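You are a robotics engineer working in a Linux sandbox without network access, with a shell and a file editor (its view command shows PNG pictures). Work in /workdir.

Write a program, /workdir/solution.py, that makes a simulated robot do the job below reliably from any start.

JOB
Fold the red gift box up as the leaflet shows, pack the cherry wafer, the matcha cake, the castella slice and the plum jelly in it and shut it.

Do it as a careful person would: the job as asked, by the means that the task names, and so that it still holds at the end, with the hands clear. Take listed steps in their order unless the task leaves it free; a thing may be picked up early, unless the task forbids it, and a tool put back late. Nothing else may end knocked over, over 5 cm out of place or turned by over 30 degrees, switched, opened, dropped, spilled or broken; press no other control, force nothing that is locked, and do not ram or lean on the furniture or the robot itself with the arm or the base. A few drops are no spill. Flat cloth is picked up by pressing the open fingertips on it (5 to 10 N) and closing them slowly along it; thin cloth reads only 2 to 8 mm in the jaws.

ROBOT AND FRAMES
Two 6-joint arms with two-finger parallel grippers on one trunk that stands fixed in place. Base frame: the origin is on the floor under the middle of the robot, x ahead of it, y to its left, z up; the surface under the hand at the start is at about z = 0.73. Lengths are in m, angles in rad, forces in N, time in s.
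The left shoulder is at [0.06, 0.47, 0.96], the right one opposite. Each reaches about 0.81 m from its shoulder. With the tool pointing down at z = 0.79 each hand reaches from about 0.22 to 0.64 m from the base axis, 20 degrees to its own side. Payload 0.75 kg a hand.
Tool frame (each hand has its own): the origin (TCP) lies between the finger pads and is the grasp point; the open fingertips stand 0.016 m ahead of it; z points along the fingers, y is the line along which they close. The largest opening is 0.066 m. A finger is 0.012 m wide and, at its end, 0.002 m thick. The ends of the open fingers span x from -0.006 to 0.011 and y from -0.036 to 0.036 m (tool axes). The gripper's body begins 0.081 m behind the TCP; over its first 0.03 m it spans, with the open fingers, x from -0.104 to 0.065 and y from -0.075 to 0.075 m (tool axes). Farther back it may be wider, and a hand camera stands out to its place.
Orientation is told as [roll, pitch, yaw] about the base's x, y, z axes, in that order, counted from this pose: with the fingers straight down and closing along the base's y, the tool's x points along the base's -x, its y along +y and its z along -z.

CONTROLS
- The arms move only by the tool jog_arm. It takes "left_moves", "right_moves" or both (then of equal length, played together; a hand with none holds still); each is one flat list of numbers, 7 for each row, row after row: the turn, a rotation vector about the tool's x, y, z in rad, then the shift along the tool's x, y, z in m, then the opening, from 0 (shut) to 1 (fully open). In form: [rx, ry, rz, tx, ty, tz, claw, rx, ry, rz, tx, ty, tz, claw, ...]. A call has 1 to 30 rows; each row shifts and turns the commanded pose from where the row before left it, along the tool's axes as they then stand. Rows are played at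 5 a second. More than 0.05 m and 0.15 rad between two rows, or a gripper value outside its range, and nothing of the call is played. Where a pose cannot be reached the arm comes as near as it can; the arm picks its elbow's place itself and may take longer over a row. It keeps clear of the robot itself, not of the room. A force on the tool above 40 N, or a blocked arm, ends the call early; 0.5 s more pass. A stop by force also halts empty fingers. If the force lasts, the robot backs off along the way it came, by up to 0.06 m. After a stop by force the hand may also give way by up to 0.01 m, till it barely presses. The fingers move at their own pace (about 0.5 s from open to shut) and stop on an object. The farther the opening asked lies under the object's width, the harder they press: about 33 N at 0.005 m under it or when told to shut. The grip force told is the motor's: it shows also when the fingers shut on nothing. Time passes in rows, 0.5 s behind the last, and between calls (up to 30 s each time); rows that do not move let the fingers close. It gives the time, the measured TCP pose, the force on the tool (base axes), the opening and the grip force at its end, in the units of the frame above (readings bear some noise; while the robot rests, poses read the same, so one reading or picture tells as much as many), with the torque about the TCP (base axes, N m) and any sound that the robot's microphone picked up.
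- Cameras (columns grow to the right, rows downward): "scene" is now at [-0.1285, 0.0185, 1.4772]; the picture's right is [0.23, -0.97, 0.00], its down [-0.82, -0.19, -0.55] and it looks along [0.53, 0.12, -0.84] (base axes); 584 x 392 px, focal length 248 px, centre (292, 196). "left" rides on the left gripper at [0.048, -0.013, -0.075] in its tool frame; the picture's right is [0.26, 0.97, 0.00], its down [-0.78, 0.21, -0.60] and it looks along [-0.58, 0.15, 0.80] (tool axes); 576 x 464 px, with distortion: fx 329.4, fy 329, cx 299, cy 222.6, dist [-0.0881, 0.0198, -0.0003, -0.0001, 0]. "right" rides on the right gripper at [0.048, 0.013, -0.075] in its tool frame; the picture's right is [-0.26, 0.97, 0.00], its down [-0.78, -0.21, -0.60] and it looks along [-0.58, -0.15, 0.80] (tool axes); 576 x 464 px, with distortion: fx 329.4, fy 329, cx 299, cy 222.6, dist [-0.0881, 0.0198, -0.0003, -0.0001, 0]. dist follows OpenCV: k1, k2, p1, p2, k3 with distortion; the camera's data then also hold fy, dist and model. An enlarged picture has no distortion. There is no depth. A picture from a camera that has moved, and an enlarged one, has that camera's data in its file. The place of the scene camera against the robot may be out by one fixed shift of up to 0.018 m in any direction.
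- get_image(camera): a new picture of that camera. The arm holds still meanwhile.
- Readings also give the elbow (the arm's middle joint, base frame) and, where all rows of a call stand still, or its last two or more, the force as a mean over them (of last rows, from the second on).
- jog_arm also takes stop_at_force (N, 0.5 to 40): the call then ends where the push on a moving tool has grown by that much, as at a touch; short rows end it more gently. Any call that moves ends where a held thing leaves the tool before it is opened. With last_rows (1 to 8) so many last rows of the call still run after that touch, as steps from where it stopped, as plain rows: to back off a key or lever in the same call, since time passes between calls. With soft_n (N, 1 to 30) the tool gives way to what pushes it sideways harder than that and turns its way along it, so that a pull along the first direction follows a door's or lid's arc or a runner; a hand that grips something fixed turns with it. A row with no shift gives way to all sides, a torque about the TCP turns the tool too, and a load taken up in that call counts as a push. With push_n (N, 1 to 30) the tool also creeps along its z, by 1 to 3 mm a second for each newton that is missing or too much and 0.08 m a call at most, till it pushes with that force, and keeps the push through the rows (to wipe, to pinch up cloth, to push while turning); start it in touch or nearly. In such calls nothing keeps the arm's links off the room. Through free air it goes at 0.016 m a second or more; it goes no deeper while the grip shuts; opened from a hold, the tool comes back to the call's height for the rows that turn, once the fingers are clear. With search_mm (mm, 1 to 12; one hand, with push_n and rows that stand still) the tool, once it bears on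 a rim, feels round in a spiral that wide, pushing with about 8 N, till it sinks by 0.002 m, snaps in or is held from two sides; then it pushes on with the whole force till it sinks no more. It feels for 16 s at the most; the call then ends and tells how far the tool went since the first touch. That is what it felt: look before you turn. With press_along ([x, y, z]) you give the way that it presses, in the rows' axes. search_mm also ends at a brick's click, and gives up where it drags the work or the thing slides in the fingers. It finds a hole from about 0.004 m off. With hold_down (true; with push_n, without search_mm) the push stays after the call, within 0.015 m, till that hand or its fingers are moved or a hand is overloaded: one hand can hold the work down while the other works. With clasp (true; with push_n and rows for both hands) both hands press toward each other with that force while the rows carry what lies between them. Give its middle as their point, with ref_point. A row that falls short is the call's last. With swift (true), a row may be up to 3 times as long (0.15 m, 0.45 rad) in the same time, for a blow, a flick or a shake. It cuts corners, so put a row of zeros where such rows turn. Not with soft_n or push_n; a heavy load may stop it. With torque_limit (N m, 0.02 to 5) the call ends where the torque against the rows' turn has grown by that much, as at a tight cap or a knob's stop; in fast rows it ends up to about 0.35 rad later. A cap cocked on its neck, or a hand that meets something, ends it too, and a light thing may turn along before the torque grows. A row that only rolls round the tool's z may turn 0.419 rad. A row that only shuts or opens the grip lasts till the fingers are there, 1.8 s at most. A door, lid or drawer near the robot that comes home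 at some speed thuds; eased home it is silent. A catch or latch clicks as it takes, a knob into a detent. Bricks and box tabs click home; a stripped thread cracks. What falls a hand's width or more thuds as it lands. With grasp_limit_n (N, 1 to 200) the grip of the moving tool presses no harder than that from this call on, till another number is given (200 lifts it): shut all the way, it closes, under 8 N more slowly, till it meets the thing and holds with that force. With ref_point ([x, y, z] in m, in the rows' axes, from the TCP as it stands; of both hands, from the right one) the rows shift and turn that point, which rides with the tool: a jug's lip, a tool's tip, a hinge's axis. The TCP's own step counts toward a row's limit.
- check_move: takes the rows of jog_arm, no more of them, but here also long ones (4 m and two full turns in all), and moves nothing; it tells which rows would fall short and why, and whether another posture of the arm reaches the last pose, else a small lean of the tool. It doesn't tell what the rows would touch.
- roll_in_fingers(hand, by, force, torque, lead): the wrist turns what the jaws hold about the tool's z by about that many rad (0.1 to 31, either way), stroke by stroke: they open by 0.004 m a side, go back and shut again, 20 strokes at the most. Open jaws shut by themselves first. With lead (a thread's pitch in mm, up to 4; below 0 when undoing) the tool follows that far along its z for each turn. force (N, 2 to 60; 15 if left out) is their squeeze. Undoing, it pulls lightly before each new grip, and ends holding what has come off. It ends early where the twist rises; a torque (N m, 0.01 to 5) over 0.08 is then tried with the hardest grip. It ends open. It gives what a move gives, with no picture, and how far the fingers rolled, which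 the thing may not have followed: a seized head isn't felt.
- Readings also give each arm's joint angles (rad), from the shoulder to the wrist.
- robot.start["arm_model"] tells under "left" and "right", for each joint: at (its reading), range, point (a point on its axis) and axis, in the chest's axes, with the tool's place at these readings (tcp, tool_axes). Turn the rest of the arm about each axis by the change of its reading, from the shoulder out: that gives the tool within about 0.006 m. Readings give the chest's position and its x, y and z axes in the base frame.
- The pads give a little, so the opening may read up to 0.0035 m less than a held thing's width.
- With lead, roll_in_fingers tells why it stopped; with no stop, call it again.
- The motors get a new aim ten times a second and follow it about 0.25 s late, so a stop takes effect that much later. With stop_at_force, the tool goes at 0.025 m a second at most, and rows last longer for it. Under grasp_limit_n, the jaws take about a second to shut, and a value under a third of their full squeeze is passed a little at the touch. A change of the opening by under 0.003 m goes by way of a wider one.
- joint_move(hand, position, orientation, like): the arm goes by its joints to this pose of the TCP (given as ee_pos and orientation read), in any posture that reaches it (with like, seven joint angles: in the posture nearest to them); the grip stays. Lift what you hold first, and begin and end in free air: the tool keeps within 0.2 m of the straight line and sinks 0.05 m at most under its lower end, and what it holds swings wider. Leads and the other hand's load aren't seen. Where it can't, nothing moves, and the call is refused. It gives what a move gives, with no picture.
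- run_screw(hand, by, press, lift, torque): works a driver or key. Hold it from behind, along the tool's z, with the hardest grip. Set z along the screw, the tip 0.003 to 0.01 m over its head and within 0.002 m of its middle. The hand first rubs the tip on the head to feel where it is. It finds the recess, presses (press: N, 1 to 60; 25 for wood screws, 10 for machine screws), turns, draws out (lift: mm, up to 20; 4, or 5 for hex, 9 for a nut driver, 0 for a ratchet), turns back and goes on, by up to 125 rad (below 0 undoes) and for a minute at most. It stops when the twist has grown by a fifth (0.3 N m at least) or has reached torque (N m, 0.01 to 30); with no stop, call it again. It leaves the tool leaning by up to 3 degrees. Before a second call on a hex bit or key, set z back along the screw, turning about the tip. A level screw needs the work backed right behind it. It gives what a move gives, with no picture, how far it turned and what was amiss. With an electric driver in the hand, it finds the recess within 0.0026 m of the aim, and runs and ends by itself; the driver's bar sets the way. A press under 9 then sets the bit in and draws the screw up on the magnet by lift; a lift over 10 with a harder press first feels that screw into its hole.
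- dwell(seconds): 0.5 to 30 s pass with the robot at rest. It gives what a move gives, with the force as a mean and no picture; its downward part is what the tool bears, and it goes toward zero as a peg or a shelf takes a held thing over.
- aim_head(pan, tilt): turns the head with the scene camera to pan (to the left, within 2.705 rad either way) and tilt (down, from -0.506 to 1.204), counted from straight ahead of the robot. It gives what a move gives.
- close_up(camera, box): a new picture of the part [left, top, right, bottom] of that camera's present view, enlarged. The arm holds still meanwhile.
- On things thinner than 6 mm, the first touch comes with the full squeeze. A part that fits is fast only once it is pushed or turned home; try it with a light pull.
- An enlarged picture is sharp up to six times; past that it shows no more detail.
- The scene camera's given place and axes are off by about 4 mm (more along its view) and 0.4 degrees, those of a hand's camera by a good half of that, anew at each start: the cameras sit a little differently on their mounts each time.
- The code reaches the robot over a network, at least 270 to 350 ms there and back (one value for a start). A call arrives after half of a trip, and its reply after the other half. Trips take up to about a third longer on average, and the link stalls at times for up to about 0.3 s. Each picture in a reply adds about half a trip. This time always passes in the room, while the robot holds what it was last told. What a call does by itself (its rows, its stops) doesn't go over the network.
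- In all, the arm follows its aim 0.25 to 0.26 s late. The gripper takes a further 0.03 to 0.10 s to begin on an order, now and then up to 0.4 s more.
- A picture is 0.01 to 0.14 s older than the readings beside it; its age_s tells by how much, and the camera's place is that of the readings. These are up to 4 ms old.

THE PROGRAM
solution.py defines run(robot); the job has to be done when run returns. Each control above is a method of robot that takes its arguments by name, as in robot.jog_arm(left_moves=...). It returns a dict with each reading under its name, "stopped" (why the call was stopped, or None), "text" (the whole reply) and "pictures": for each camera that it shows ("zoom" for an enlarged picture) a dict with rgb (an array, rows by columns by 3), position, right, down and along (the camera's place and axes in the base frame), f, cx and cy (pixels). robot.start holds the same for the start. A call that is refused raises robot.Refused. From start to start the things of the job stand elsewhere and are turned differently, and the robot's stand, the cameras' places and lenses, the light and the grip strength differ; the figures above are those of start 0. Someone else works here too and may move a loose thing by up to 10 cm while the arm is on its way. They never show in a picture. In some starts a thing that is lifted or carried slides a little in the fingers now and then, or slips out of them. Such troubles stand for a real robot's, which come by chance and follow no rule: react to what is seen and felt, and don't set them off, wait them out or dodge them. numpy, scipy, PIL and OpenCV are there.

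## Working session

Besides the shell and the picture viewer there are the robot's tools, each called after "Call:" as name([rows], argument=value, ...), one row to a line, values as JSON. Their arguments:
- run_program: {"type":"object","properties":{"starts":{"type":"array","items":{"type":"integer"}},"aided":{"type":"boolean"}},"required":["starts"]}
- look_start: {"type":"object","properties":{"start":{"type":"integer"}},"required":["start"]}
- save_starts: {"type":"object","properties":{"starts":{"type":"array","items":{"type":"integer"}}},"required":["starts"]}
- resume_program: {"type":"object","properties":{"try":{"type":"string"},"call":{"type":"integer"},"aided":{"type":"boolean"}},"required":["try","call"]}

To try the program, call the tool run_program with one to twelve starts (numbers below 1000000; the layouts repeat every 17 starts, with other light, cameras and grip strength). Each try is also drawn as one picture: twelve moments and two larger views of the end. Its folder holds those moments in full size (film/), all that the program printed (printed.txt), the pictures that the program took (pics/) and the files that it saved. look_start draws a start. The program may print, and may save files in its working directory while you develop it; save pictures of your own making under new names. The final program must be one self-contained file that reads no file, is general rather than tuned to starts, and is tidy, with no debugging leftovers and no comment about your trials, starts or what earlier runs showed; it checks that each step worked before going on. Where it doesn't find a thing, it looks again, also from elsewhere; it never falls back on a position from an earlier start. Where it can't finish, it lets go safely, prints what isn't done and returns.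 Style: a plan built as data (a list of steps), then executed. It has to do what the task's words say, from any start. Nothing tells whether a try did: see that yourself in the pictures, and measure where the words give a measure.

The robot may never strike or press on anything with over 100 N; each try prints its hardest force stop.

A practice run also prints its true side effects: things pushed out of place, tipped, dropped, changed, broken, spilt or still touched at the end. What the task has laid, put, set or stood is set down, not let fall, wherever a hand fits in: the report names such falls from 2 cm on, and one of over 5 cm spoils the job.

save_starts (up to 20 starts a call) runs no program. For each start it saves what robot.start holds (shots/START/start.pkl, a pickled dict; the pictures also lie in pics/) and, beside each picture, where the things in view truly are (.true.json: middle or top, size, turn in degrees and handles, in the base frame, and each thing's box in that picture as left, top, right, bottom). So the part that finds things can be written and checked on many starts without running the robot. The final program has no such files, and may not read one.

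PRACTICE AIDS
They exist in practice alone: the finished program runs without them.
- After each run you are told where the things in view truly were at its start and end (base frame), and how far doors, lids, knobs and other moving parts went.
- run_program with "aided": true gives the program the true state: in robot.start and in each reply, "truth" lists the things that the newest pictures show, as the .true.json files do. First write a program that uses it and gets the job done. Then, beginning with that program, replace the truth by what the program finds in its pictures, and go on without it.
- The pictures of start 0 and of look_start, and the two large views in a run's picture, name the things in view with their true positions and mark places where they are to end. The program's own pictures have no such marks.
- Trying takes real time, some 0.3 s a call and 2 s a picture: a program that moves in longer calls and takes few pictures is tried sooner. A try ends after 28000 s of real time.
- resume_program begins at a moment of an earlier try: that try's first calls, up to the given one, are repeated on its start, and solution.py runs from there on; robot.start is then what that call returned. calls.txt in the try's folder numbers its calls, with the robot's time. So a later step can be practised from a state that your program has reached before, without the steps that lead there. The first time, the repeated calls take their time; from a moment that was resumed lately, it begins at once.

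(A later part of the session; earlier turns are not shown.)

```bash
cd /workdir; cp -r src /tmp/src_084; wc -l src/*.py; cat src/g_ways.py
```

```text
    96 src/a_geometry.py
   368 src/b_arm.py
   302 src/c_vision.py
    92 src/d_calibrate.py
   125 src/e_robot.py
    95 src/f_box.py
   157 src/f_sight.py
   185 src/g_ways.py
   138 src/h_plan.py
   170 src/i_work.py
   375 src/j_steps.py
   255 src/k_pack.py
   101 src/l_run.py
  2459 total
from f_sight import *  # DEV
# ------------------------------------------------- the ways of the fingers

WIDTH = {"side": 48.3, "wing": 40.3, "flap": 40.7, "wall": 46.7}     # mm, from a panel's crease to its free edge
STEM = 54.8                                                         # mm by which the inner wall lengthens the front
SPAN = 183.2                                                        # mm between the sides' creases
DEPTH = 18                                                          # mm of a panel that the jaws take
FORK = 62                                                           # mm between the fingers astride the lid's crease
SCOOP = 48                                                          # degrees at which the jaws take a lying panel


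class Crease:
    """A crease that lies on the table, as one hand works on it.

    Places are in mm: inward from the crease, along it from the spot worked at, and up from the table."""

    def __init__(self, box, name, hand, spot=0.0, along=1, lean=30):
        _, point, out, _ = PANELS[name]
        run = np.abs(vec(out[1], out[0], 0))
        self.name, self.hand, self.lean = name, hand, lean
        self.origin = box.point(*(vec(*point, 0) + spot * run))
        self.basis = box.basis @ np.stack([-vec(*out, 0), along * run, UP], 1)
        self.width = WIDTH[name.split()[-1]]
        self.stem = STEM if name == "front wall" else 0.0

    def axes(self, x, z):
        x, z = self.basis @ x, self.basis @ z
        return np.stack([x, np.cross(z, x), z], 1)

    def upright(self, angle):
        """Tool axes in the plane of the panel when it stands at this angle."""
        out, along = vec(-cosd(angle), 0, sind(angle)), vec(0, 1, 0)
        return self.axes(-along * cosd(self.lean) - out * sind(self.lean),
                         along * sind(self.lean) - out * cosd(self.lean))

    def way(self, inward, up, rot, gap=0.0, finger=0, along=0.0, push=0.0, down=0.0, speed=0.06, x=TIP[0]):
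        """A waypoint for the end of the outer finger (-1), the inner one (1) or their middle (0); gap in mm."""
        sense = finger * np.sign(rot[:, 1] @ self.basis[:, 0])
        return Way(self.origin + self.basis @ vec(inward, along, up) * MM, rot, gap * MM,
                   self.basis @ vec(push, 0, -down), speed, vec(x, sense * gap * MM / 2, TIP[2]))

    def heave(self, top, push=5.0):
        """The outer fingertip presses on a flat side's edge and swings the blank up about the other side's crease."""
        def way(out, up, angle=0.0, push=0.0, down=0.0, speed=0.03):
            x, radius = unit((0.12, -1, -0.05)), SPAN + self.width + out       # the corner that leads is the lower one
            rot = self.axes(x, unit(np.cross(x, vec(-cosd(10 - angle / 2), 0, -sind(10 - angle / 2)))))
            return self.way(SPAN - radius * cosd(angle), up + radius * sind(angle), rot, 66, -1,
                            push=push * cosd(angle), down=down + push * sind(angle), speed=speed, x=8.5 * MM)

        return [way(6, 40, speed=0.2), way(6, 8, speed=0.1), way(6, 0), way(6, 0, down=3), way(0, 0, push=push, down=3),
                way(0, 0, push=push, down=1.5), way(0, 0, push=push), way(0, 1, 3, push, -1)] + [
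                    way(0, 1, a, push, -1, 0.06) for a in np.linspace(10, top, 5)]

    def slip_under(self, angle=0.0, depth=9.0, low=8.0):
        """The open jaws come down before the edge of a panel that is off the table, and pass round it."""
        edge, rot = -self.stem - self.width * cosd(angle), self.upright(SCOOP)
        low += 5 * abs(rot[2, 0])               # the finger's lower corner is to clear the table
        return [self.way(edge - 20, 70, rot, 66, -1, speed=0.2), self.way(edge - 14, low + 5, rot, 66, -1, speed=0.1),
                self.way(edge + depth, low, rot, 66, -1, speed=0.04)]

    def scoop(self):
        """With the outer finger under its edge, the jaws shut on a flat panel and so bend it up."""
        under = self.slip_under()[-1]
        return [under, under.but(gap=0.016), self.holding(25, 0).but(rot=under.rot, speed=0.02),
                self.holding(SCOOP, 20).but(speed=0.03)]

    def lift(self, angle):
        """The outer finger carries the edge of a bent panel up along its arc, and the jaws shut on it."""
        return [self.way(11 * cosd(SCOOP) - self.width * cosd(a), self.width * sind(a) - 11 * sind(SCOOP),
                         self.upright(SCOOP), gap, -1, speed=0.04)
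                for a, gap in zip(np.linspace(angle + 5, SCOOP - 3, 4), (66, 50, 34, 18))
                ] + [self.holding(SCOOP).but(speed=0.03)]

    def holding(self, angle, stem=None, gap=0.0):
        """The jaws on the last panel, which stands at this angle; the panels before it at the angle `stem`."""
        stem, r = angle if stem is None else stem, self.width - DEPTH
        return self.way(-self.stem * cosd(stem) - r * cosd(angle), 1.5 + self.stem * sind(stem) + r * sind(angle),
                        self.upright(angle), gap, speed=0.08)

    def bend(self, start, end):
        return [self.holding(a) for a in np.linspace(start, end, int(abs(end - start) / 12) + 2)]

    def flatten(self, start, top):
        """The open jaws come down astride a standing panel, and the outer finger lays it over."""
        def way(a, off=0.0, up=0.0, load=0.0):
            tool, r = np.clip(a, 70, 100), self.width - 11
            edge = max(tool - a, 0) / 20        # until the panel leans inward, the finger bears on its edge
            a -= 6 * min(edge, 1)
            return self.way(-r * cosd(a) - 1.5 * sind(a) - off, 1.5 + r * sind(a) - 1.5 * cosd(a) + up,
                            self.upright(tool), 40, -1, push=load * sind(a), down=-load * cosd(a), speed=0.05)

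        return [way(start, 14, 30).but(speed=0.15), way(start, 14)] + [
            way(a, load=1.5) for a in np.linspace(start, top, int((top - start) / 12) + 2)]

    def angle_under(self, point, rot):
        """The angle of a panel on which the finger's end at this point presses."""
        inward, up = (self.basis.T @ (point - self.origin))[::2] / MM
        return np.degrees(np.arctan2(up - 3 - 5 * abs(rot[2, 0]), -inward))

    def roll(self, bent):
        """The inner finger rolls the inner wall over; towards the end the outer one backs the front wall.

        If the inner wall is bent already, the outer finger brings the front wall up instead."""
        def way(front, top, inner, lean, gap):
            a = np.cumsum((front, top, inner))
            inward = -cosd(a) @ (48.3, 6.5, 32) - 1.5 * sind(a[2])
            up = 1.5 + sind(a) @ (48.3, 6.5, 32) - 1.5 * cosd(a[2])
            return self.way(inward, up, self.upright(90 - lean), gap, 1, speed=0.04)

        def backing(inward, up, lean, gap, speed=0.03):
            return self.way(inward, up, self.upright(90 - lean), gap, -1, speed=speed)

        if bent:
            ways = [backing(-85, 70, 50, 56, 0.2), backing(-70, 30, 50, 56, 0.1)] + [backing(*row) for row in (
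                (-30, 28, 50, 56), (-1.5, 32, 45, 44), (-1.5, 35, 30, 42), (-1.5, 35, 15, 40), (-1.5, 32, 6, 38))]
        else:
            ways = [backing(-85, 100, 45, 0, 0.2), backing(-75, 68, 45, 0, 0.1)] + [way(*row) for row in (
                (62, 0, 0, 45, 0), (76, 2, 2, 45, 0), (89, 8, 8, 45, 0), (90, 22, 18, 38, 20), (90, 40, 22, 28, 46),
                (90, 58, 24, 20, 52), (90, 72, 30, 12, 52), (90, 86, 32, 4, 46))]
        return ways + [backing(-1.5, 29, 0, 32), backing(-1.5, 29, 0, 24)]

    def work_down(self):
        """The jaws open and shut on their way down the doubled front wall."""
        return [self.way(-1.5, up, self.upright(90), gap, -1, speed=0.03)
                for gap, up in ((33, 27), (33, 21), (18, 21), (25, 20), (25, 13))]

    def squeeze(self):
        """The jaws, low on the doubled front wall, rock it while they shut, so that its tabs pass over the floor."""
        return [self.way(-1.5, 10, self.upright(96), 26, -1, speed=0.03)] + [
            self.way(4, 10, self.upright(a), speed=0.03) for a in (96, 96, 96, 93, 90, 87, 84, 84, 87, 90, 90, 90, 90)]

    def on_lid(self, wall, lid, far, tool, off=0.0, load=0.0):
        """The upper fingertip on the lid's outside, `far` mm from its crease, with both creases at these angles."""
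        a, off = wall + lid, off + 1.5
        return self.way(-47.8 * cosd(wall) - far * cosd(a) - off * sind(a),
                        1.5 + 47.8 * sind(wall) + far * sind(a) - off * cosd(a), self.upright(tool), FORK, 1,
                        push=load * sind(a), down=-load * cosd(a), speed=0.08)

    def by_flap(self, wall, lid, flap, pull=0.0):
        """The jaws on the flap, with the three creases at these angles; they pull along the lid to keep it straight."""
        a, lengths = np.cumsum((wall, lid, flap)), (47.8, 153.2, WIDTH["flap"] - DEPTH)
        return self.way(-cosd(a) @ lengths, 1.5 + sind(a) @ lengths, self.upright(a[2]),
                        push=-pull * cosd(a[1]), down=-pull * sind(a[1]), speed=0.07)

    def shut_lid(self):
        """Coming low from behind, the upper finger pushes the lid over; in the end the lower one backs the wall."""
        return [self.astride(30, 0).but(self.basis @ vec(-far, 0, -low) * MM, speed=speed)
                for far, low, speed in ((240, 0, 0.15), (130, 4, 0.1), (20, 9, 0.07))
                ] + [self.astride(a) for a in (30, 45, 60)]

    def astride(self, lid, load=1.5):
        """One fingertip on the lid and one behind the back wall."""
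        behind = np.array([-2.0, 35.0])
        along, out = vec(-cosd(90 + lid), sind(90 + lid)), vec(-sind(90 + lid), -cosd(90 + lid))
        start = vec(0, 49.3) + 1.5 * out - behind
        far = -start @ along + np.sqrt(FORK ** 2 - (start @ out) ** 2)
        return self.on_lid(90, lid, far, np.degrees(np.arctan2(*(start + far * along))), 0, load)

    def on_flap(self, lid, flap, off=0.0, load=0.0):
        """Shut jaws, coming from the front, on the outside of the flap."""
        a, b = 90 + lid, 90 + lid + flap
        off += 3.0
        return self.way(-153.2 * cosd(a) - 27 * cosd(b) - off * sind(b),
                        49.3 + 153.2 * sind(a) + 27 * sind(b) - off * cosd(b),
                        self.upright(142), push=load * sind(b), down=-load * cosd(b), speed=0.04)


def ear_ways(box, name, facing, start, end):
    """The jaws, from above on an ear, turn it from one angle to another."""
    _, (u, v), _, _ = PANELS[name]
    return [box.bent({name: a}).pinch(name, (np.sign(u) * 121, v + np.sign(v) * 42), (-u, 0), facing)
            for a in np.linspace(start, end, int(abs(end - start) / 15) + 2)]


def topping(box, u, across, back, facing, v):
    """Shut fingertips at the height of the walls, the hand leaning out across the box and back towards the lid."""
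    z = -box.basis @ vec(np.sign(u) * np.tan(np.radians(across)), np.tan(np.radians(back)), 1)
    return [Way(box.point(u, v - back / 15, 54), axes(z, facing * box.basis[:, 0]), speed=0.03)]


def pressing(box, u, v, lean, heading):
    """Fingertips on the card, leaning towards a heading (degrees from the box's u axis)."""
    towards = box.basis @ vec(cosd(heading), sind(heading), 0)
    return [Way(box.point(u, v, 5), axes(towards * sind(lean) - UP * cosd(lean), np.cross(UP, towards)), 0.03,
                speed=0.03)]
```

```bash
cd /workdir; cat src/j_steps.py
```

```text
from i_work import *  # DEV
# ----------------------------------------------------------------- folding

SPRING = 0.585              # a crease comes back to this share of the farthest that it was bent
HOLD = 5.0                  # seconds for which a crease is held bent
RIDGE = -76                 # v of the doubled front wall's inner edge
# Tucking the flap in: the lid's angle, the flap's, and the push on the flap (N).
TUCK = ((68, 65, 1.5), (68, 78, 2.5), (68, 92, 3.0), (68, 104, 3.5), (74, 104, 3.5), (80, 104, 3.5))


class Folder(Handler):
    """The steps that fold the box."""

    curled = False          # whether the inner wall has been rolled over, so that it keeps a bend
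    doubled = False         # whether the jaws have felt it lie against the front wall

    def wait(self, seconds):
        self.hands.take(self.robot.dwell(seconds=seconds))

    def expect(self, angles):
        self.box = self.box.bent(angles)

    def tipper(self, name, pivot, angle, spots=(50,)):
        """The move that pinches a standing side and tips the box about a line across it."""
        def build(box, wall, spot, along, lean):
            grip = Crease(box, wall, name, spot, along, lean).holding(box.angles[wall])
            return [grip, box.tipped(grip, pivot, angle * (1 + 0.2 * min(self.failures, 2)))]

        walls = [wall for wall in ("near side", "far side") if self.box.angles[wall] > 35]
        return Move(name, build, walls, spots, BOTH, LEANS)

    def lifter(self, name, panel, spots, top):
        """The move that takes a panel whose edge is held off the table and bends it up."""
        def build(box, *option):
            crease = Crease(box, panel, name, *option)
            return crease.slip_under() + crease.scoop() + crease.bend(SCOOP, top)

        return Move(name, build, spots, BOTH, (-40, -20, 0, 20, 40))

    def scoop_up(self, panel, tipper, lifter):
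        """One hand tips the box, the other takes the panel that this lifts off the table."""
        self.seize(tipper)
        crease = Crease(self.box, panel, lifter.hand, *lifter.option)
        level, tipped = tipper.path(self.box)
        self.approach(lifter.hand, lifter.path(self.box))
        self.hands.move({tipper.hand: tipped})
        self.st('tipped', tipper.hand)  # DEV
        self.hands.move({lifter.hand: crease.slip_under()})
        self.hands.move({tipper.hand: level})
        self.hands.move({lifter.hand: crease.scoop()})
        self.st('scoop', lifter.hand)  # DEV
        if not self.holds(lifter.hand, 7 * MM):
            raise Trouble("the %s hand did not get under the %s" % (lifter.hand, panel))
        return crease

    def heave(self):
        """One hand holds the near side down while the other swings the blank up, so that the side keeps a bend."""
        front, lid, top = self.box.front_hand, self.box.lid_hand, 52

        def build(box, *option):
            return Crease(box, "far side", front, *option).heave(top)

        lifter = self.lifter(lid, "near side", (-40, 0, 40), 70)
        teams = [(Move(front, build, [spot], BOTH), Move(lid, pressing, [-116], [spot + 15], (8, 22), (-90, -120)),
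                  lifter) for spot in (-50, -25, 0)]
        swing, hold, _ = self.stage(*teams)
        path = swing.path(self.box)
        self.press(hold, 15)
        self.approach(front, path)
        still = self.hands[lid].way
        self.hands.move({front: path, lid: [still] * 4 + [still.but(force=still.force - path[6].force / 2)]})
        self.wait(HOLD)
        self.st('heaved', front)  # DEV
        free = path[8].but(force=np.zeros(3))
        self.hands.move({front: path[:7:-1] + [free, free.but(0.015 * self.box.basis[:, 0])],
                         lid: [self.hands[lid].way] * 5 + [still]})
        self.st('down', front)  # DEV
        self.hands.move({lid: still.but(0.015 * UP, force=np.zeros(3), speed=0.02)})
        self.rest(front)
        self.expect({"near side": 21.0})

    def loosened(self):
        """Whether a finger will pass under the near side; less will have to do if it is slow to take a bend."""
        return self.box.angles["near side"] >= (13 if self.failures < 3 else 10)

    def stand_up(self, crease, top):
        """Bend a pinched panel to this angle and let it go where it will rest."""
        self.hands.move({crease.hand: crease.bend(SCOOP, top)})
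        self.wait(HOLD)
        self.hands.move({crease.hand: crease.bend(top, SPRING * top)})
        self.let_go(crease.hand)
        self.expect({crease.name: SPRING * top})
        self.st('free', crease.hand)  # DEV

    def crease_hard(self, panel, top, teams):
        """One hand pins the card while the other lays a standing panel over to this angle and holds it there.

        For each hand, teams gives the spots along the crease for it, and the points for the other hand."""
        def build(box, *option):
            return Crease(box, panel, *option).flatten(box.angles[panel], top)

        move, hold = self.stage(*((Move(hand, build, [hand], spots, BOTH, LEANS), self.holder(OTHER[hand], us, vs))
                                  for hand, (spots, us, vs) in teams.items()))
        self.press(hold, 12)
        path = move.path(self.box)
        self.approach(move.hand, path)
        self.hands.move({move.hand: path})
        crease, arm = Crease(self.box, panel, *move.option), self.hands[move.hand]
        for _ in range(6):
            self.wait(1.5)
            short = top - crease.angle_under(*arm.tip(arm.way.at))
            self.st('short %.1f' % short, move.hand)  # DEV
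            if short < 2:
                break
            self.hands.move({move.hand: arm.way.but(force=arm.way.force - min(0.25 * short, 2.5) * UP)})
        self.wait(HOLD - 1.5)
        self.st('over', move.hand)  # DEV
        back = [way.but(force=np.zeros(3)) for way in build(self.box.bent({panel: SPRING * top}), *move.option)[::-1]]
        self.hands.move({move.hand: back})
        self.expect({panel: SPRING * top})
        self.st('free', move.hand)  # DEV

    def crease_side(self, *sides):
        """Crease the one of these sides that leans out the most."""
        panel = min(sides, key=self.box.angles.get)
        away = -np.sign(PANELS[panel][1][0])
        self.crease_hard(panel, 155, {self.box.front_hand: ((-50, -25), (25 * away,), (45, 70)),
                                      self.box.lid_hand: ((25, 50), (25 * away,), (-45, -70))})
        self.expect({panel.replace("side", ear): -32.0 for ear in ("front ear", "back ear")})

    def fold_near_side(self):
        lifter, hold = self.stage((self.lifter(self.box.lid_hand, "near side", (0, 40), 70),
                                   self.holder(self.box.front_hand, (60, 116), (-10, 20))))
        crease = Crease(self.box, "near side", lifter.hand, *lifter.option)
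        self.press(hold, 10)
        self.approach(lifter.hand, lifter.path(self.box))
        set_at = self.box.angles["near side"]
        self.hands.move({lifter.hand: crease.slip_under(set_at, 7, 5.5) + crease.lift(set_at)})
        self.st('scoop', lifter.hand)  # DEV
        if not self.holds(lifter.hand):
            raise Trouble("the %s hand did not get under the near side" % lifter.hand)
        self.rest(hold.hand)
        self.stand_up(crease, 110)

    def fold_far_side(self):
        tipper = self.tipper(self.box.lid_hand, 134, 7)
        lifter = self.lifter(self.box.front_hand, "far side", (-55, -30), 90)
        self.stage((tipper, lifter))
        crease = self.scoop_up("far side", tipper, lifter)
        self.let_go(tipper.hand)
        self.rest(tipper.hand)
        self.stand_up(crease, 110)

    def fold_ear(self, panel):
        """One hand pins the card while the other turns an ear so far in that it will rest square to its side."""
        front, lid = self.box.front_hand, self.box.lid_hand
        top = (147 if "front" in panel else 158) + 2 * min(self.failures, 3)

        def build(box, facing):
            return ear_ways(box, panel, facing, box.angles[panel], top)

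        fold, hold = self.stage((Move(front, build, BOTH), self.holder(lid, (0,), (170, 210))),
                                (Move(lid, build, BOTH), self.holder(front, (0,), (-160,))))
        hand = fold.hand
        self.press(hold, 10)
        self.seize(fold)
        self.hands.move({hand: fold.path(self.box)})
        self.wait(HOLD)
        self.st('fold', hand)  # DEV
        self.hands.move({hand: ear_ways(self.box, panel, *fold.option, top, SPRING * top)})
        self.let_go(hand)
        self.expect({panel: SPRING * top})
        self.st('free', hand)  # DEV

    def raise_front(self):
        tipper = self.tipper(self.box.lid_hand, 82, 5, (25,))
        lifter = self.lifter(self.box.front_hand, "front wall", (-40, 0, 40), 92)
        self.stage((tipper, lifter))
        crease = self.scoop_up("front wall", tipper, lifter)
        self.hands.move({lifter.hand: crease.bend(SCOOP, 92)})
        self.wait(HOLD)
        self.st('front', lifter.hand)  # DEV
        self.hands.move({lifter.hand: crease.bend(92, 60)})
        self.let_go(lifter.hand)
        self.let_go(tipper.hand)
        self.expect({"front wall": SPRING * 90})

    def roll_front(self):
        """One hand rolls the inner wall over the ears; the other pins the floor, then presses the tabs home."""
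        front, lid = self.box.front_hand, self.box.lid_hand
        self.doubled = False

        def build(box, *option):
            return Crease(box, "front wall", front, *option).roll(self.curled)

        move, top = self.stage(*((Move(front, build, [25 * side], BOTH, LEANS),
                                  Move(lid, topping, [-65 * side], (10, 25, 40), (0, 15, 30), BOTH, [RIDGE]))
                                 for side in BOTH))
        crease, path = Crease(self.box, "front wall", front, *move.option), move.path(self.box)
        hold = self.holder(lid, (0,), (44,), (8, 20, 32))
        self.choose([Move(front, lambda box: path), hold])
        self.press(hold, 12)
        self.approach(front, path)
        self.hands.heard = ""
        self.hands.move({front: path})
        self.wait(2.0)
        self.st('rolled', front)  # DEV
        self.curled = True
        self.expect({"front wall": SPRING * 90, "wall top": 45.0, "inner wall": 60.0})
        if self.hands[front].tip(path[-1].at)[0][2] > path[-1].p[2] + 0.022:
            raise Trouble("the inner wall has caught on the ears")
        self.hands.move({front: crease.work_down()})
        for _ in range(4):
            self.hands.move({front: crease.squeeze()})
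            self.st('squeezed', front)  # DEV
            if self.hands[front].width < 10.5 * MM:
                break
        else:
            raise Trouble("the inner wall did not close on the front wall")
        self.doubled = self.hands[front].width > 7.5 * MM
        self.press(top, 12)
        for grip, force in ((6, 15), (3, 18), (2, 20), (2, 22)):
            self.bear_down(top, force)
            self.hands.move({front: [self.hands[front].way] * 5}, grasp_limit_n=grip)
            self.st('pressed', front, lid)  # DEV
            if "click" in self.hands.heard:
                break
        self.hands.move({front: [crease.way(4, 12, crease.upright(90), 16)] * 3})
        self.wait(2.0)
        self.st('opened', front, lid)  # DEV
        self.bear_down(top, 0)
        self.rest(lid)
        self.let_go(front)

    def rolled(self):
        """Whether the front wall stands by itself; its tabs are to have clicked, if they can be brought to."""
        felt = self.doubled and self.failures > 1
        return self.box.angles["front wall"] > 78 and ("click" in self.hands.heard or felt)

    def bear_down(self, top, force):
        """The fingertips on the front wall press with another force; if they slide off it, they are set on anew."""
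        arm = self.hands[top.hand]
        self.hands.move({top.hand: arm.way.but(force=-force * UP)})
        tip = Way(*arm.tip())
        if tip.p[2] < arm.way.p[2] - 0.012:
            print('  slid off', np.round(self.box.basis.T @ (tip.p - arm.way.p) * 1e3))  # DEV
            side = np.sign((tip.p - arm.way.p) @ self.box.basis[:, 1])
            self.hands.move({top.hand: tip.but(0.008 * side * self.box.basis[:, 1], speed=0.04)})
            self.hands.move({top.hand: arm.way.but(p=vec(*arm.way.p[:2], CLEAR - 0.03), speed=0.1)})
            top.option = (*top.option[:4], top.option[4] - 3 * side)
            if force:
                self.press(top, 12)

    def press_tabs(self):
        """The fingertips press on the doubled front wall, at other spots until its tabs have been heard to click."""
        self.expect(ROLLED)
        self.locked = tuple(ROLLED)
        top, = self.stage(*([Move(name, topping, (-50, 0, 50), (0, 20), (-15, 0, 15), BOTH, [RIDGE])]
                            for name in HANDS))
        for shift in (0, 3, -2, 5):
            top.option = (*top.option[:4], RIDGE + shift)
            self.press(top, 14)
            for force in (20, 26, 0):
                self.bear_down(top, force)
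                self.wait(1.0)
                self.st('tabs', top.hand)  # DEV
            if "click" in self.hands.heard:
                return
        print("The tabs were not heard to click.")

    def fold_lid_panel(self, panel):
        """The box is tipped onto its front edge, so that a wing or the flap can be taken and stood up."""
        tipper = self.tipper(self.box.front_hand, -82, -5 if panel == "flap" else -7, (0, 40))
        lifter = self.lifter(self.box.lid_hand, panel, (-20, 0, 20), 100)
        self.stage((tipper, lifter))
        crease = self.scoop_up(panel, tipper, lifter)
        self.let_go(tipper.hand)
        self.rest(tipper.hand)
        self.stand_up(crease, 95 if panel == "flap" else 110)

    def crease_wing(self, panel):
        u = PANELS[panel][1][0]
        self.crease_hard(panel, 165, {self.box.lid_hand: ((0, 20), (-0.5 * u, 0), (145,))})

    def square_ear(self, panel):
        """A back ear that has been brushed outward is turned in again, so that the back wall can pass it."""
        def build(box, facing):
            return ear_ways(box, panel, facing, box.angles[panel], 102)

        if self.box.angles[panel] < 85 and self.failures < 2:
            fold, = self.stage(*([Move(name, build, BOTH)] for name in HANDS))
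            self.seize(fold, 0.03)
            self.hands.move({fold.hand: fold.path(self.box) + ear_ways(self.box, panel, *fold.option, 102, 92)})
            self.st('squared', fold.hand)  # DEV
            self.let_go(fold.hand)
            self.expect({panel: 90.0})

    def raise_lid(self):
        """One hand holds the box down by a side; the other takes the flap and draws the lid and the back wall up."""
        front, lid, angles = self.box.front_hand, self.box.lid_hand, self.box.angles
        start = vec(angles["back wall"], angles["lid"]) * (angles["back wall"] + angles["lid"] > 12)
        flap = np.clip(angles["flap"], 47, 58)

        def build(box, *option):
            crease = Crease(box, "back wall", lid, *option)
            return [crease.by_flap(*bends, flap, 2.5 * (k > 0))
                    for k, bends in enumerate(np.linspace(start, (90, 8), 9))]

        def holding(box, wall, along, lean):
            return [Crease(box, wall, front, -40, along, lean * along).holding(box.angles[wall])]

        hold, lifter = self.stage((Move(front, holding, ("near side", "far side"), BOTH, (25, 40)),
                                   Move(lid, build, (-30, 0, 30), BOTH, (-45, *LEANS, 45))))
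        crease = Crease(self.box, "back wall", lid, *lifter.option)
        self.seize(hold)
        self.hands.move({front: self.hands[front].way.but(force=-6 * UP)})
        self.seize(lifter, 0.032)
        self.st('flap', front, lid)  # DEV
        self.hands.move({lid: lifter.path(self.box)})
        self.wait(HOLD)
        self.st('held', front, lid)  # DEV
        self.hands.move({lid: [crease.by_flap(wall, 5, flap) for wall in (80, 68, 56, 44)]})
        self.expect({"back wall": 42.0, "lid": 4.0})
        self.let_go(lid)
        self.let_go(front)

    def press_lid(self):
        """The fingertips press a lid that is all but shut down by its front edge."""
        top, = self.stage(*([Move(name, topping, (-30, 30), (0, 20), (-15, 0, 15), BOTH, [-55])] for name in HANDS))
        way = top.path(self.box)[0]
        self.approach(top.hand, [way.but(0.07 * UP), way])
        self.hands.move({top.hand: [way, way.but(force=-(8 + self.failures) * UP), way]})

    def shut_lid(self):
        """One hand pushes the lid over; the other first backs the box, then folds the flap in."""
        front, lid, angles = self.box.front_hand, self.box.lid_hand, self.box.angles
        if angles["back wall"] + angles["lid"] > 150:
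            return self.press_lid()

        def pushing(box, *option):
            crease = Crease(box, "back wall", lid, 0, *option)
            return crease.shut_lid() + [crease.astride(a) for a in (70, 80, 90)]

        def tucking(box, *option):
            crease, flap = Crease(box, "back wall", front, 0, *option), angles["flap"]
            return [crease.way(168, 24, crease.upright(135)), crease.on_flap(50, flap, 12).but(speed=0.15),
                    crease.on_flap(56, flap), crease.on_flap(62, flap), crease.on_flap(68, flap, 0, 0.5)] + [
                        crease.on_flap(a, max(b, flap), 0, load) for a, b, load in TUCK]

        push, tuck = self.stage((Move(lid, pushing, BOTH, (-20, 0, 20)), Move(front, tucking, BOTH, (-20, 0, 20))))
        crease = Crease(self.box, "back wall", lid, 0, *push.option)
        path, (stop, *folds) = push.path(self.box), tuck.path(self.box)
        self.approach(front, [stop.backed(), stop, *folds])
        self.hands.move({front: [stop.backed(), stop]})
        self.approach(lid, path)
        self.hands.move({lid: path[:-3]})
        self.expect({"back wall": 55.0, "lid": 35.0})
        self.st('astride', lid)  # DEV
        if self.hands[lid].tip(path[0].at)[0][2] > self.hands[lid].way.p[2] + 7 * MM:
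            raise Trouble("a finger has caught on the back wall")
        out = stop.but(crease.basis @ vec(40, 0, 30) * MM)
        self.hands.move({front: [out, out.but(0.1 * UP, speed=0.15), *folds[:4]]})
        self.st('flap', lid, front)  # DEV
        for (angle, _, _), way in zip(TUCK, folds[4:]):
            self.hands.move({lid: crease.astride(angle - 4), front: way})
            self.st('tuck', lid, front)  # DEV
        self.hands.move({lid: crease.astride(80, 3)})
        self.hands.move({front: folds[-1].but(crease.basis @ vec(25, 0, 12) * MM, force=np.zeros(3))})
        self.st('off', lid, front)  # DEV
        for angle, load in ((85, 4), (90, 6), (90, 10)):
            self.hands.move({lid: crease.astride(angle, load)})
        self.rest(front)
        self.st('down', lid)  # DEV
        self.hands.move({lid: crease.astride(90, 0).but(0.02 * UP, speed=0.02)})
        self.expect({"back wall": 90.0, "lid": 90.0, "flap": 88.0})
```

```bash
cd /workdir; cat src/i_work.py src/l_run.py
```

```text
from h_plan import *  # DEV
# ---------------------------------------------------------------- handling

CLEAR = 0.86                # fingertips this high pass over the box and the trays
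LEANS = (-30, -15, 0, 15, 30)
BOTH = (1, -1)
DRAG = 9.0                  # N with which the fingertips press on the blank to slide it
ROLLED = {"front wall": 90.0, "wall top": 89.0, "inner wall": 91.0, "near front ear": 90.0, "far front ear": 90.0}


class Handler(Planner):
    """Finding, holding, pinching and sliding the box."""

    box = room = None
    misfit = 0.0            # how well the box's drawing suited the last picture of it
    locked = ()             # creases that the front wall holds fast

    def locate(self, scanned=()):
        """Find the box and what stands round it anew; the scanned creases may be at any angle."""
        self.rest(*HANDS)
        box, fits = self.box, []
        loose = [name for name in PANELS if name not in ("floor", *self.locked)]
        for _ in range(3):
            scene = self.picture("scene")
            if fits:
                box = Sight(scene).search(self.box, 40)
                scanned = [name for name in loose if name in scanned or abs(box.angles[name]) > 10]
            chain = [name for name in ("back wall", "lid") if name in scanned]
            reach = [box.bent(dict(zip(chain, angles))).rim() for angles in product((0, 90), repeat=len(chain))]
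            sight = Sight(self.close_up(np.vstack([box.rim(), *reach]), 14))
            guesses = [sight.search(box, 12)] + ([sight.scan(box, chain)] if chain else [])
            if "front wall" in scanned and box.angles["wall top"] > 20:
                guesses.append(sight.search(box.bent(ROLLED), 12))
            box = min((sight.fit(guess, loose, scanned) for guess in guesses), key=sight.cost)
            fits.append((sight.misfit(box), box))
            self.saw(sight, box, loose, scanned)  # DEV
            if fits[-1][0] < 0.015:
                break
        misfit, box = min(fits, key=lambda fit: fit[0])
        if misfit > 0.08:
            raise Trouble("the box is not to be seen")
        self.box, self.room = box, Room(scene, [box.outline(name) for name in PANELS])
        self.misfit = misfit

    def approach(self, name, path):
        """Swing a hand to above the start of a path; the first hand to come checks that the box is still there."""
        first, check = path[0], all(map(self.rests, HANDS))
        self.leave(name)
        self.hands.swing(name, [first.but(p=vec(*first.p[:2], max(first.p[2], CLEAR - 0.03)), force=np.zeros(3)),
                                *path])
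        if check and Sight(self.close_up(self.box.rim())).misfit(self.box) > self.misfit + 0.03:
            raise Trouble("the box has been moved")

    def leave(self, name):
        """Take a hand up and out of the work."""
        way = self.hands[name].way
        if way.p[2] < CLEAR - 0.035:
            free = way.but(force=np.zeros(3), speed=0.1)
            back = way.backed()
            self.hands.move({name: [free, back, back.but(p=vec(*back.p[:2], CLEAR - 0.03), speed=0.2)]})

    def rests(self, name):
        return np.linalg.norm(self.hands[name].way.p - self.rest_way(name).p) < 0.04

    def rest(self, *names):
        for name in names:
            if not self.rests(name):
                self.leave(name)
                self.hands.swing(name, [self.rest_way(name)])
            if self.hands[name].doubtful:
                self.hands.jump(name, self.rest_way(name))

    def retreat(self):
        """Let go and take both hands out of the work, whatever has happened."""
        for action, name in product((self.let_go, self.rest), HANDS):
            try:
                if self.hands[name].adrift:
                    self.hands.jump(name, self.hands[name].way.but(0.05 * UP))
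                if not self.rests(name):
                    action(name)
            except (Trouble, self.robot.Refused):
                if action == self.rest:
                    self.hands.jump(name, self.rest_way(name))

    def holder(self, name, us, vs, leans=(8, 22, 36)):
        """The move that holds the card down at one of some points."""
        headings = (-60, -30, 0) if name == self.box.lid_hand else (0, 30, 60)
        return Move(name, pressing, us, vs, leans, headings)

    def press(self, move, force):
        way = move.path(self.box)[0]
        self.approach(move.hand, [way])
        self.hands.move({move.hand: [way.but(0.01 * UP, speed=0.2), way, way.but(force=-force * UP)]})

    def holds(self, name, askew=0.7 * MM):
        """Whether the jaws are shut on the card, no more than so much apart; if they sit askew they grip deeper."""
        arm = self.hands[name]
        for _ in range(3):
            if arm.width < CARD + 0.7 * MM:
                break
            wide = arm.way.but(p=arm.way.p + arm.way.rot @ (TIP - arm.way.at), at=TIP, gap=0.018)
            deep = wide.but(3 * MM * wide.rot[:, 2])
            self.hands.move({name: [wide] * 2 + [deep] * 2 + [deep.but(gap=0.0)] * 2})
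            print('  regrip', round(arm.width * 1e3, 1))  # DEV
        return MM < arm.width < CARD + askew

    def seize(self, move, gap=0.04):
        """Pinch the panel at the start of a move's path."""
        path = move.path(self.box)
        grip = path[0]
        wide = grip.but(gap=gap)
        before = wide.backed()
        self.approach(move.hand, [before, *path])
        self.hands.move({move.hand: [before, wide, grip, grip]})
        if not self.holds(move.hand):
            raise Trouble("the %s hand did not get hold of the card" % move.hand)

    def let_go(self, name):
        way = self.hands[name].way
        self.hands.move({name: [way.but(gap=max(way.gap, 0.035))] * 2}, grasp_limit_n=200)
        self.leave(name)

    def slide(self, place):
        """Slide the box to a place by one of its standing sides."""
        def build(box, wall, spot, along, lean, hand):
            return [Crease(box.at(box.place + s * (place - box.place)), wall, hand, spot, along, lean)
                    .holding(box.angles[wall]) for s in np.linspace(0, 1, 6)]

        walls = [wall for wall in ("near side", "far side") if self.box.angles[wall] > 35]
        moves = [Move(name, build, walls, (-40, 0, 40), BOTH, LEANS, [name]) for name in HANDS]
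        move = min(moves, key=lambda move: self.choose([move]))
        print('  slide', move.option, round(self.choose([move]), 1))  # DEV
        self.seize(move)
        path = move.path(self.box)
        self.hands.move({move.hand: path + path[-1:]})
        self.box = self.box.at(place)
        self.let_go(move.hand)

    def drag(self, place):
        """Slide the flat blank to a place with both hands pressing on it."""
        start = self.box.place

        def build(box, u, v, lean, heading):
            return [pressing(box.at(start + s * (place - start)), u, v, lean, heading)[0].but(speed=0.06)
                    for s in np.linspace(0, 1, 5)]

        moves = [self.holder(self.box.front_hand, (-50, 0, 50), (-150, -100)),
                 self.holder(self.box.lid_hand, (-50, 0, 50), (150, 220))]
        for move in moves:
            move.build = build
        print('  drag', self.choose(moves), [m.option for m in moves])  # DEV
        for move in moves:
            self.press(move, DRAG)
        paths = {move.hand: move.path(self.box) for move in moves}
        self.hands.move({name: [way.but(force=DRAG * (0.35 * unit(path[-1].p - path[0].p + 1e-9) - UP)) for way in path]
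                         + [path[-1].but(force=-DRAG * UP)] for name, path in paths.items()})
        self.box = self.box.at(place)

    def stage(self, *teams):
        """Bring the box to where one of some teams of moves has it easy; gives that team, with its options chosen."""
        for _ in range(5):
            place = self.best_place(teams)
            if place is None:
                break
            (self.slide if self.box.angles["near side"] > 35 else self.drag)(place)
            self.locate()
        team = min(teams, key=self.choose)
        print('  staged', round(self.choose(team), 1), [(m.hand[0], *m.option) for m in team])  # DEV
        self.trying = tuple((move.hand, move.option) for move in team)
        return team
from k_pack import *  # DEV
# ---------------------------------------------------------------- the plan

# A step: its words, its action with its arguments, the creases that it moves, and the test that it has worked.
# A step without a test checks itself as it goes.
Step = namedtuple("Step", "words action arguments creases test")
TRIES = 10


def folding(words, action, crease, least, *arguments):
    """A step that leaves a crease resting at some least angle."""
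    return Step(words, action, arguments, (crease,), lambda job: job.box.angles[crease] >= least)


def creasing(*sides):
    """A step that leaves the last of these sides upright, and the others still so. It bends their ears back too."""
    ears = [side.replace("side", ear) for side in sides for ear in ("front ear", "back ear")]
    return Step("crease the " + sides[-1], Packer.crease_side, sides, (*sides, *ears),
                lambda job: all(job.box.angles[side] >= 85 for side in sides))


def packing(name):
    return Step("pack the " + name, Packer.pack, (name,), (), lambda job: job.packed(name))


def lifting(words, action, test, *others):
    """A step that moves the back wall, the lid and maybe other creases; its test is given the angles of the two."""
    creases = ("back wall", "lid")
    return Step(words, action, (), creases + others, lambda job: test(*map(job.box.angles.get, creases)))


PLAN = [
    Step("loosen the near side", Packer.heave, (), ("near side",), Packer.loosened),
    folding("stand the near side up", Packer.fold_near_side, "near side", 45),
    folding("stand the far side up", Packer.fold_far_side, "far side", 45),
    creasing("near side"),
    creasing("near side", "far side"),
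    *(folding("fold the %s in" % ear, Packer.fold_ear, ear, least, ear)
      for ear, least in (("near front ear", 72), ("far front ear", 72), ("near back ear", 83), ("far back ear", 83))),
    folding("stand the front wall up", Packer.raise_front, "front wall", 40),
    Step("roll the inner wall over", Packer.roll_front, (), ("front wall",), Packer.rolled),
    Step("press the tabs home", Packer.press_tabs, (), (), None),
    *(step for wing in ("near wing", "far wing") for step in (
        folding("stand the %s up" % wing, Packer.fold_lid_panel, wing, 45, wing),
        folding("crease the " + wing, Packer.crease_wing, wing, 92, wing))),
    folding("stand the flap up", Packer.fold_lid_panel, "flap", 40, "flap"),
    *map(packing, SWEETS),
    Step("leave all sweets in their places", Packer.check_sweets, (), (), None),
    *(Step("leave the %s square" % ear, Packer.square_ear, (ear,), (ear,), None)
      for ear in ("near back ear", "far back ear")),
    lifting("raise the back wall", Packer.raise_lid, lambda wall, lid: wall >= 25 and 35 <= wall + lid <= 2 * wall),
    lifting("shut the lid", Packer.shut_lid, lambda wall, lid: wall >= 80 and wall + lid >= 178, "flap"),
]


class Job(Packer):
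    """Carries the plan out, looking after each step whether it has worked."""

    def begin(self):
        x, y, yaw = self.calibrate()
        side = 1 if np.cos(yaw) > 0 else -1
        self.box = Box(side, (x, side * y, side * wrap(yaw, np.pi)))

    def attempt(self, step):
        """Do a step once; gives what went wrong, if anything did."""
        trouble = None
        try:
            step.action(self, *step.arguments)
            self.rest(*HANDS)
        except (Trouble, self.robot.Refused) as error:
            trouble = str(error)
            self.retreat()
        if self.box:
            self.locate(step.creases)
        if step.test:
            return None if step.test(self) else trouble or "the pictures don't show it done"
        return trouble

    def perform(self, step):
        self.tried = ()
        for self.failures in range(TRIES):
            self.st('== ' + step.words)  # DEV
            self.trying = ()
            trouble = self.attempt(step)
            if not trouble:
                return
            self.tried += self.trying
            print("Could not yet %s: %s." % (step.words, trouble))
        raise Trouble(trouble)


def run(robot):
    job, plan = Job(robot), [Step("find the box", Job.begin, (), (), None)] + PLAN
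    for k, step in enumerate(plan):
        try:
            job.perform(step)
        except (Trouble, robot.Refused) as trouble:
            job.retreat()
            print("Stopped: %s. Not done: %s." % (trouble, "; ".join(rest.words for rest in plan[k:])))
            return
    print("The box is folded, packed and shut.")
```

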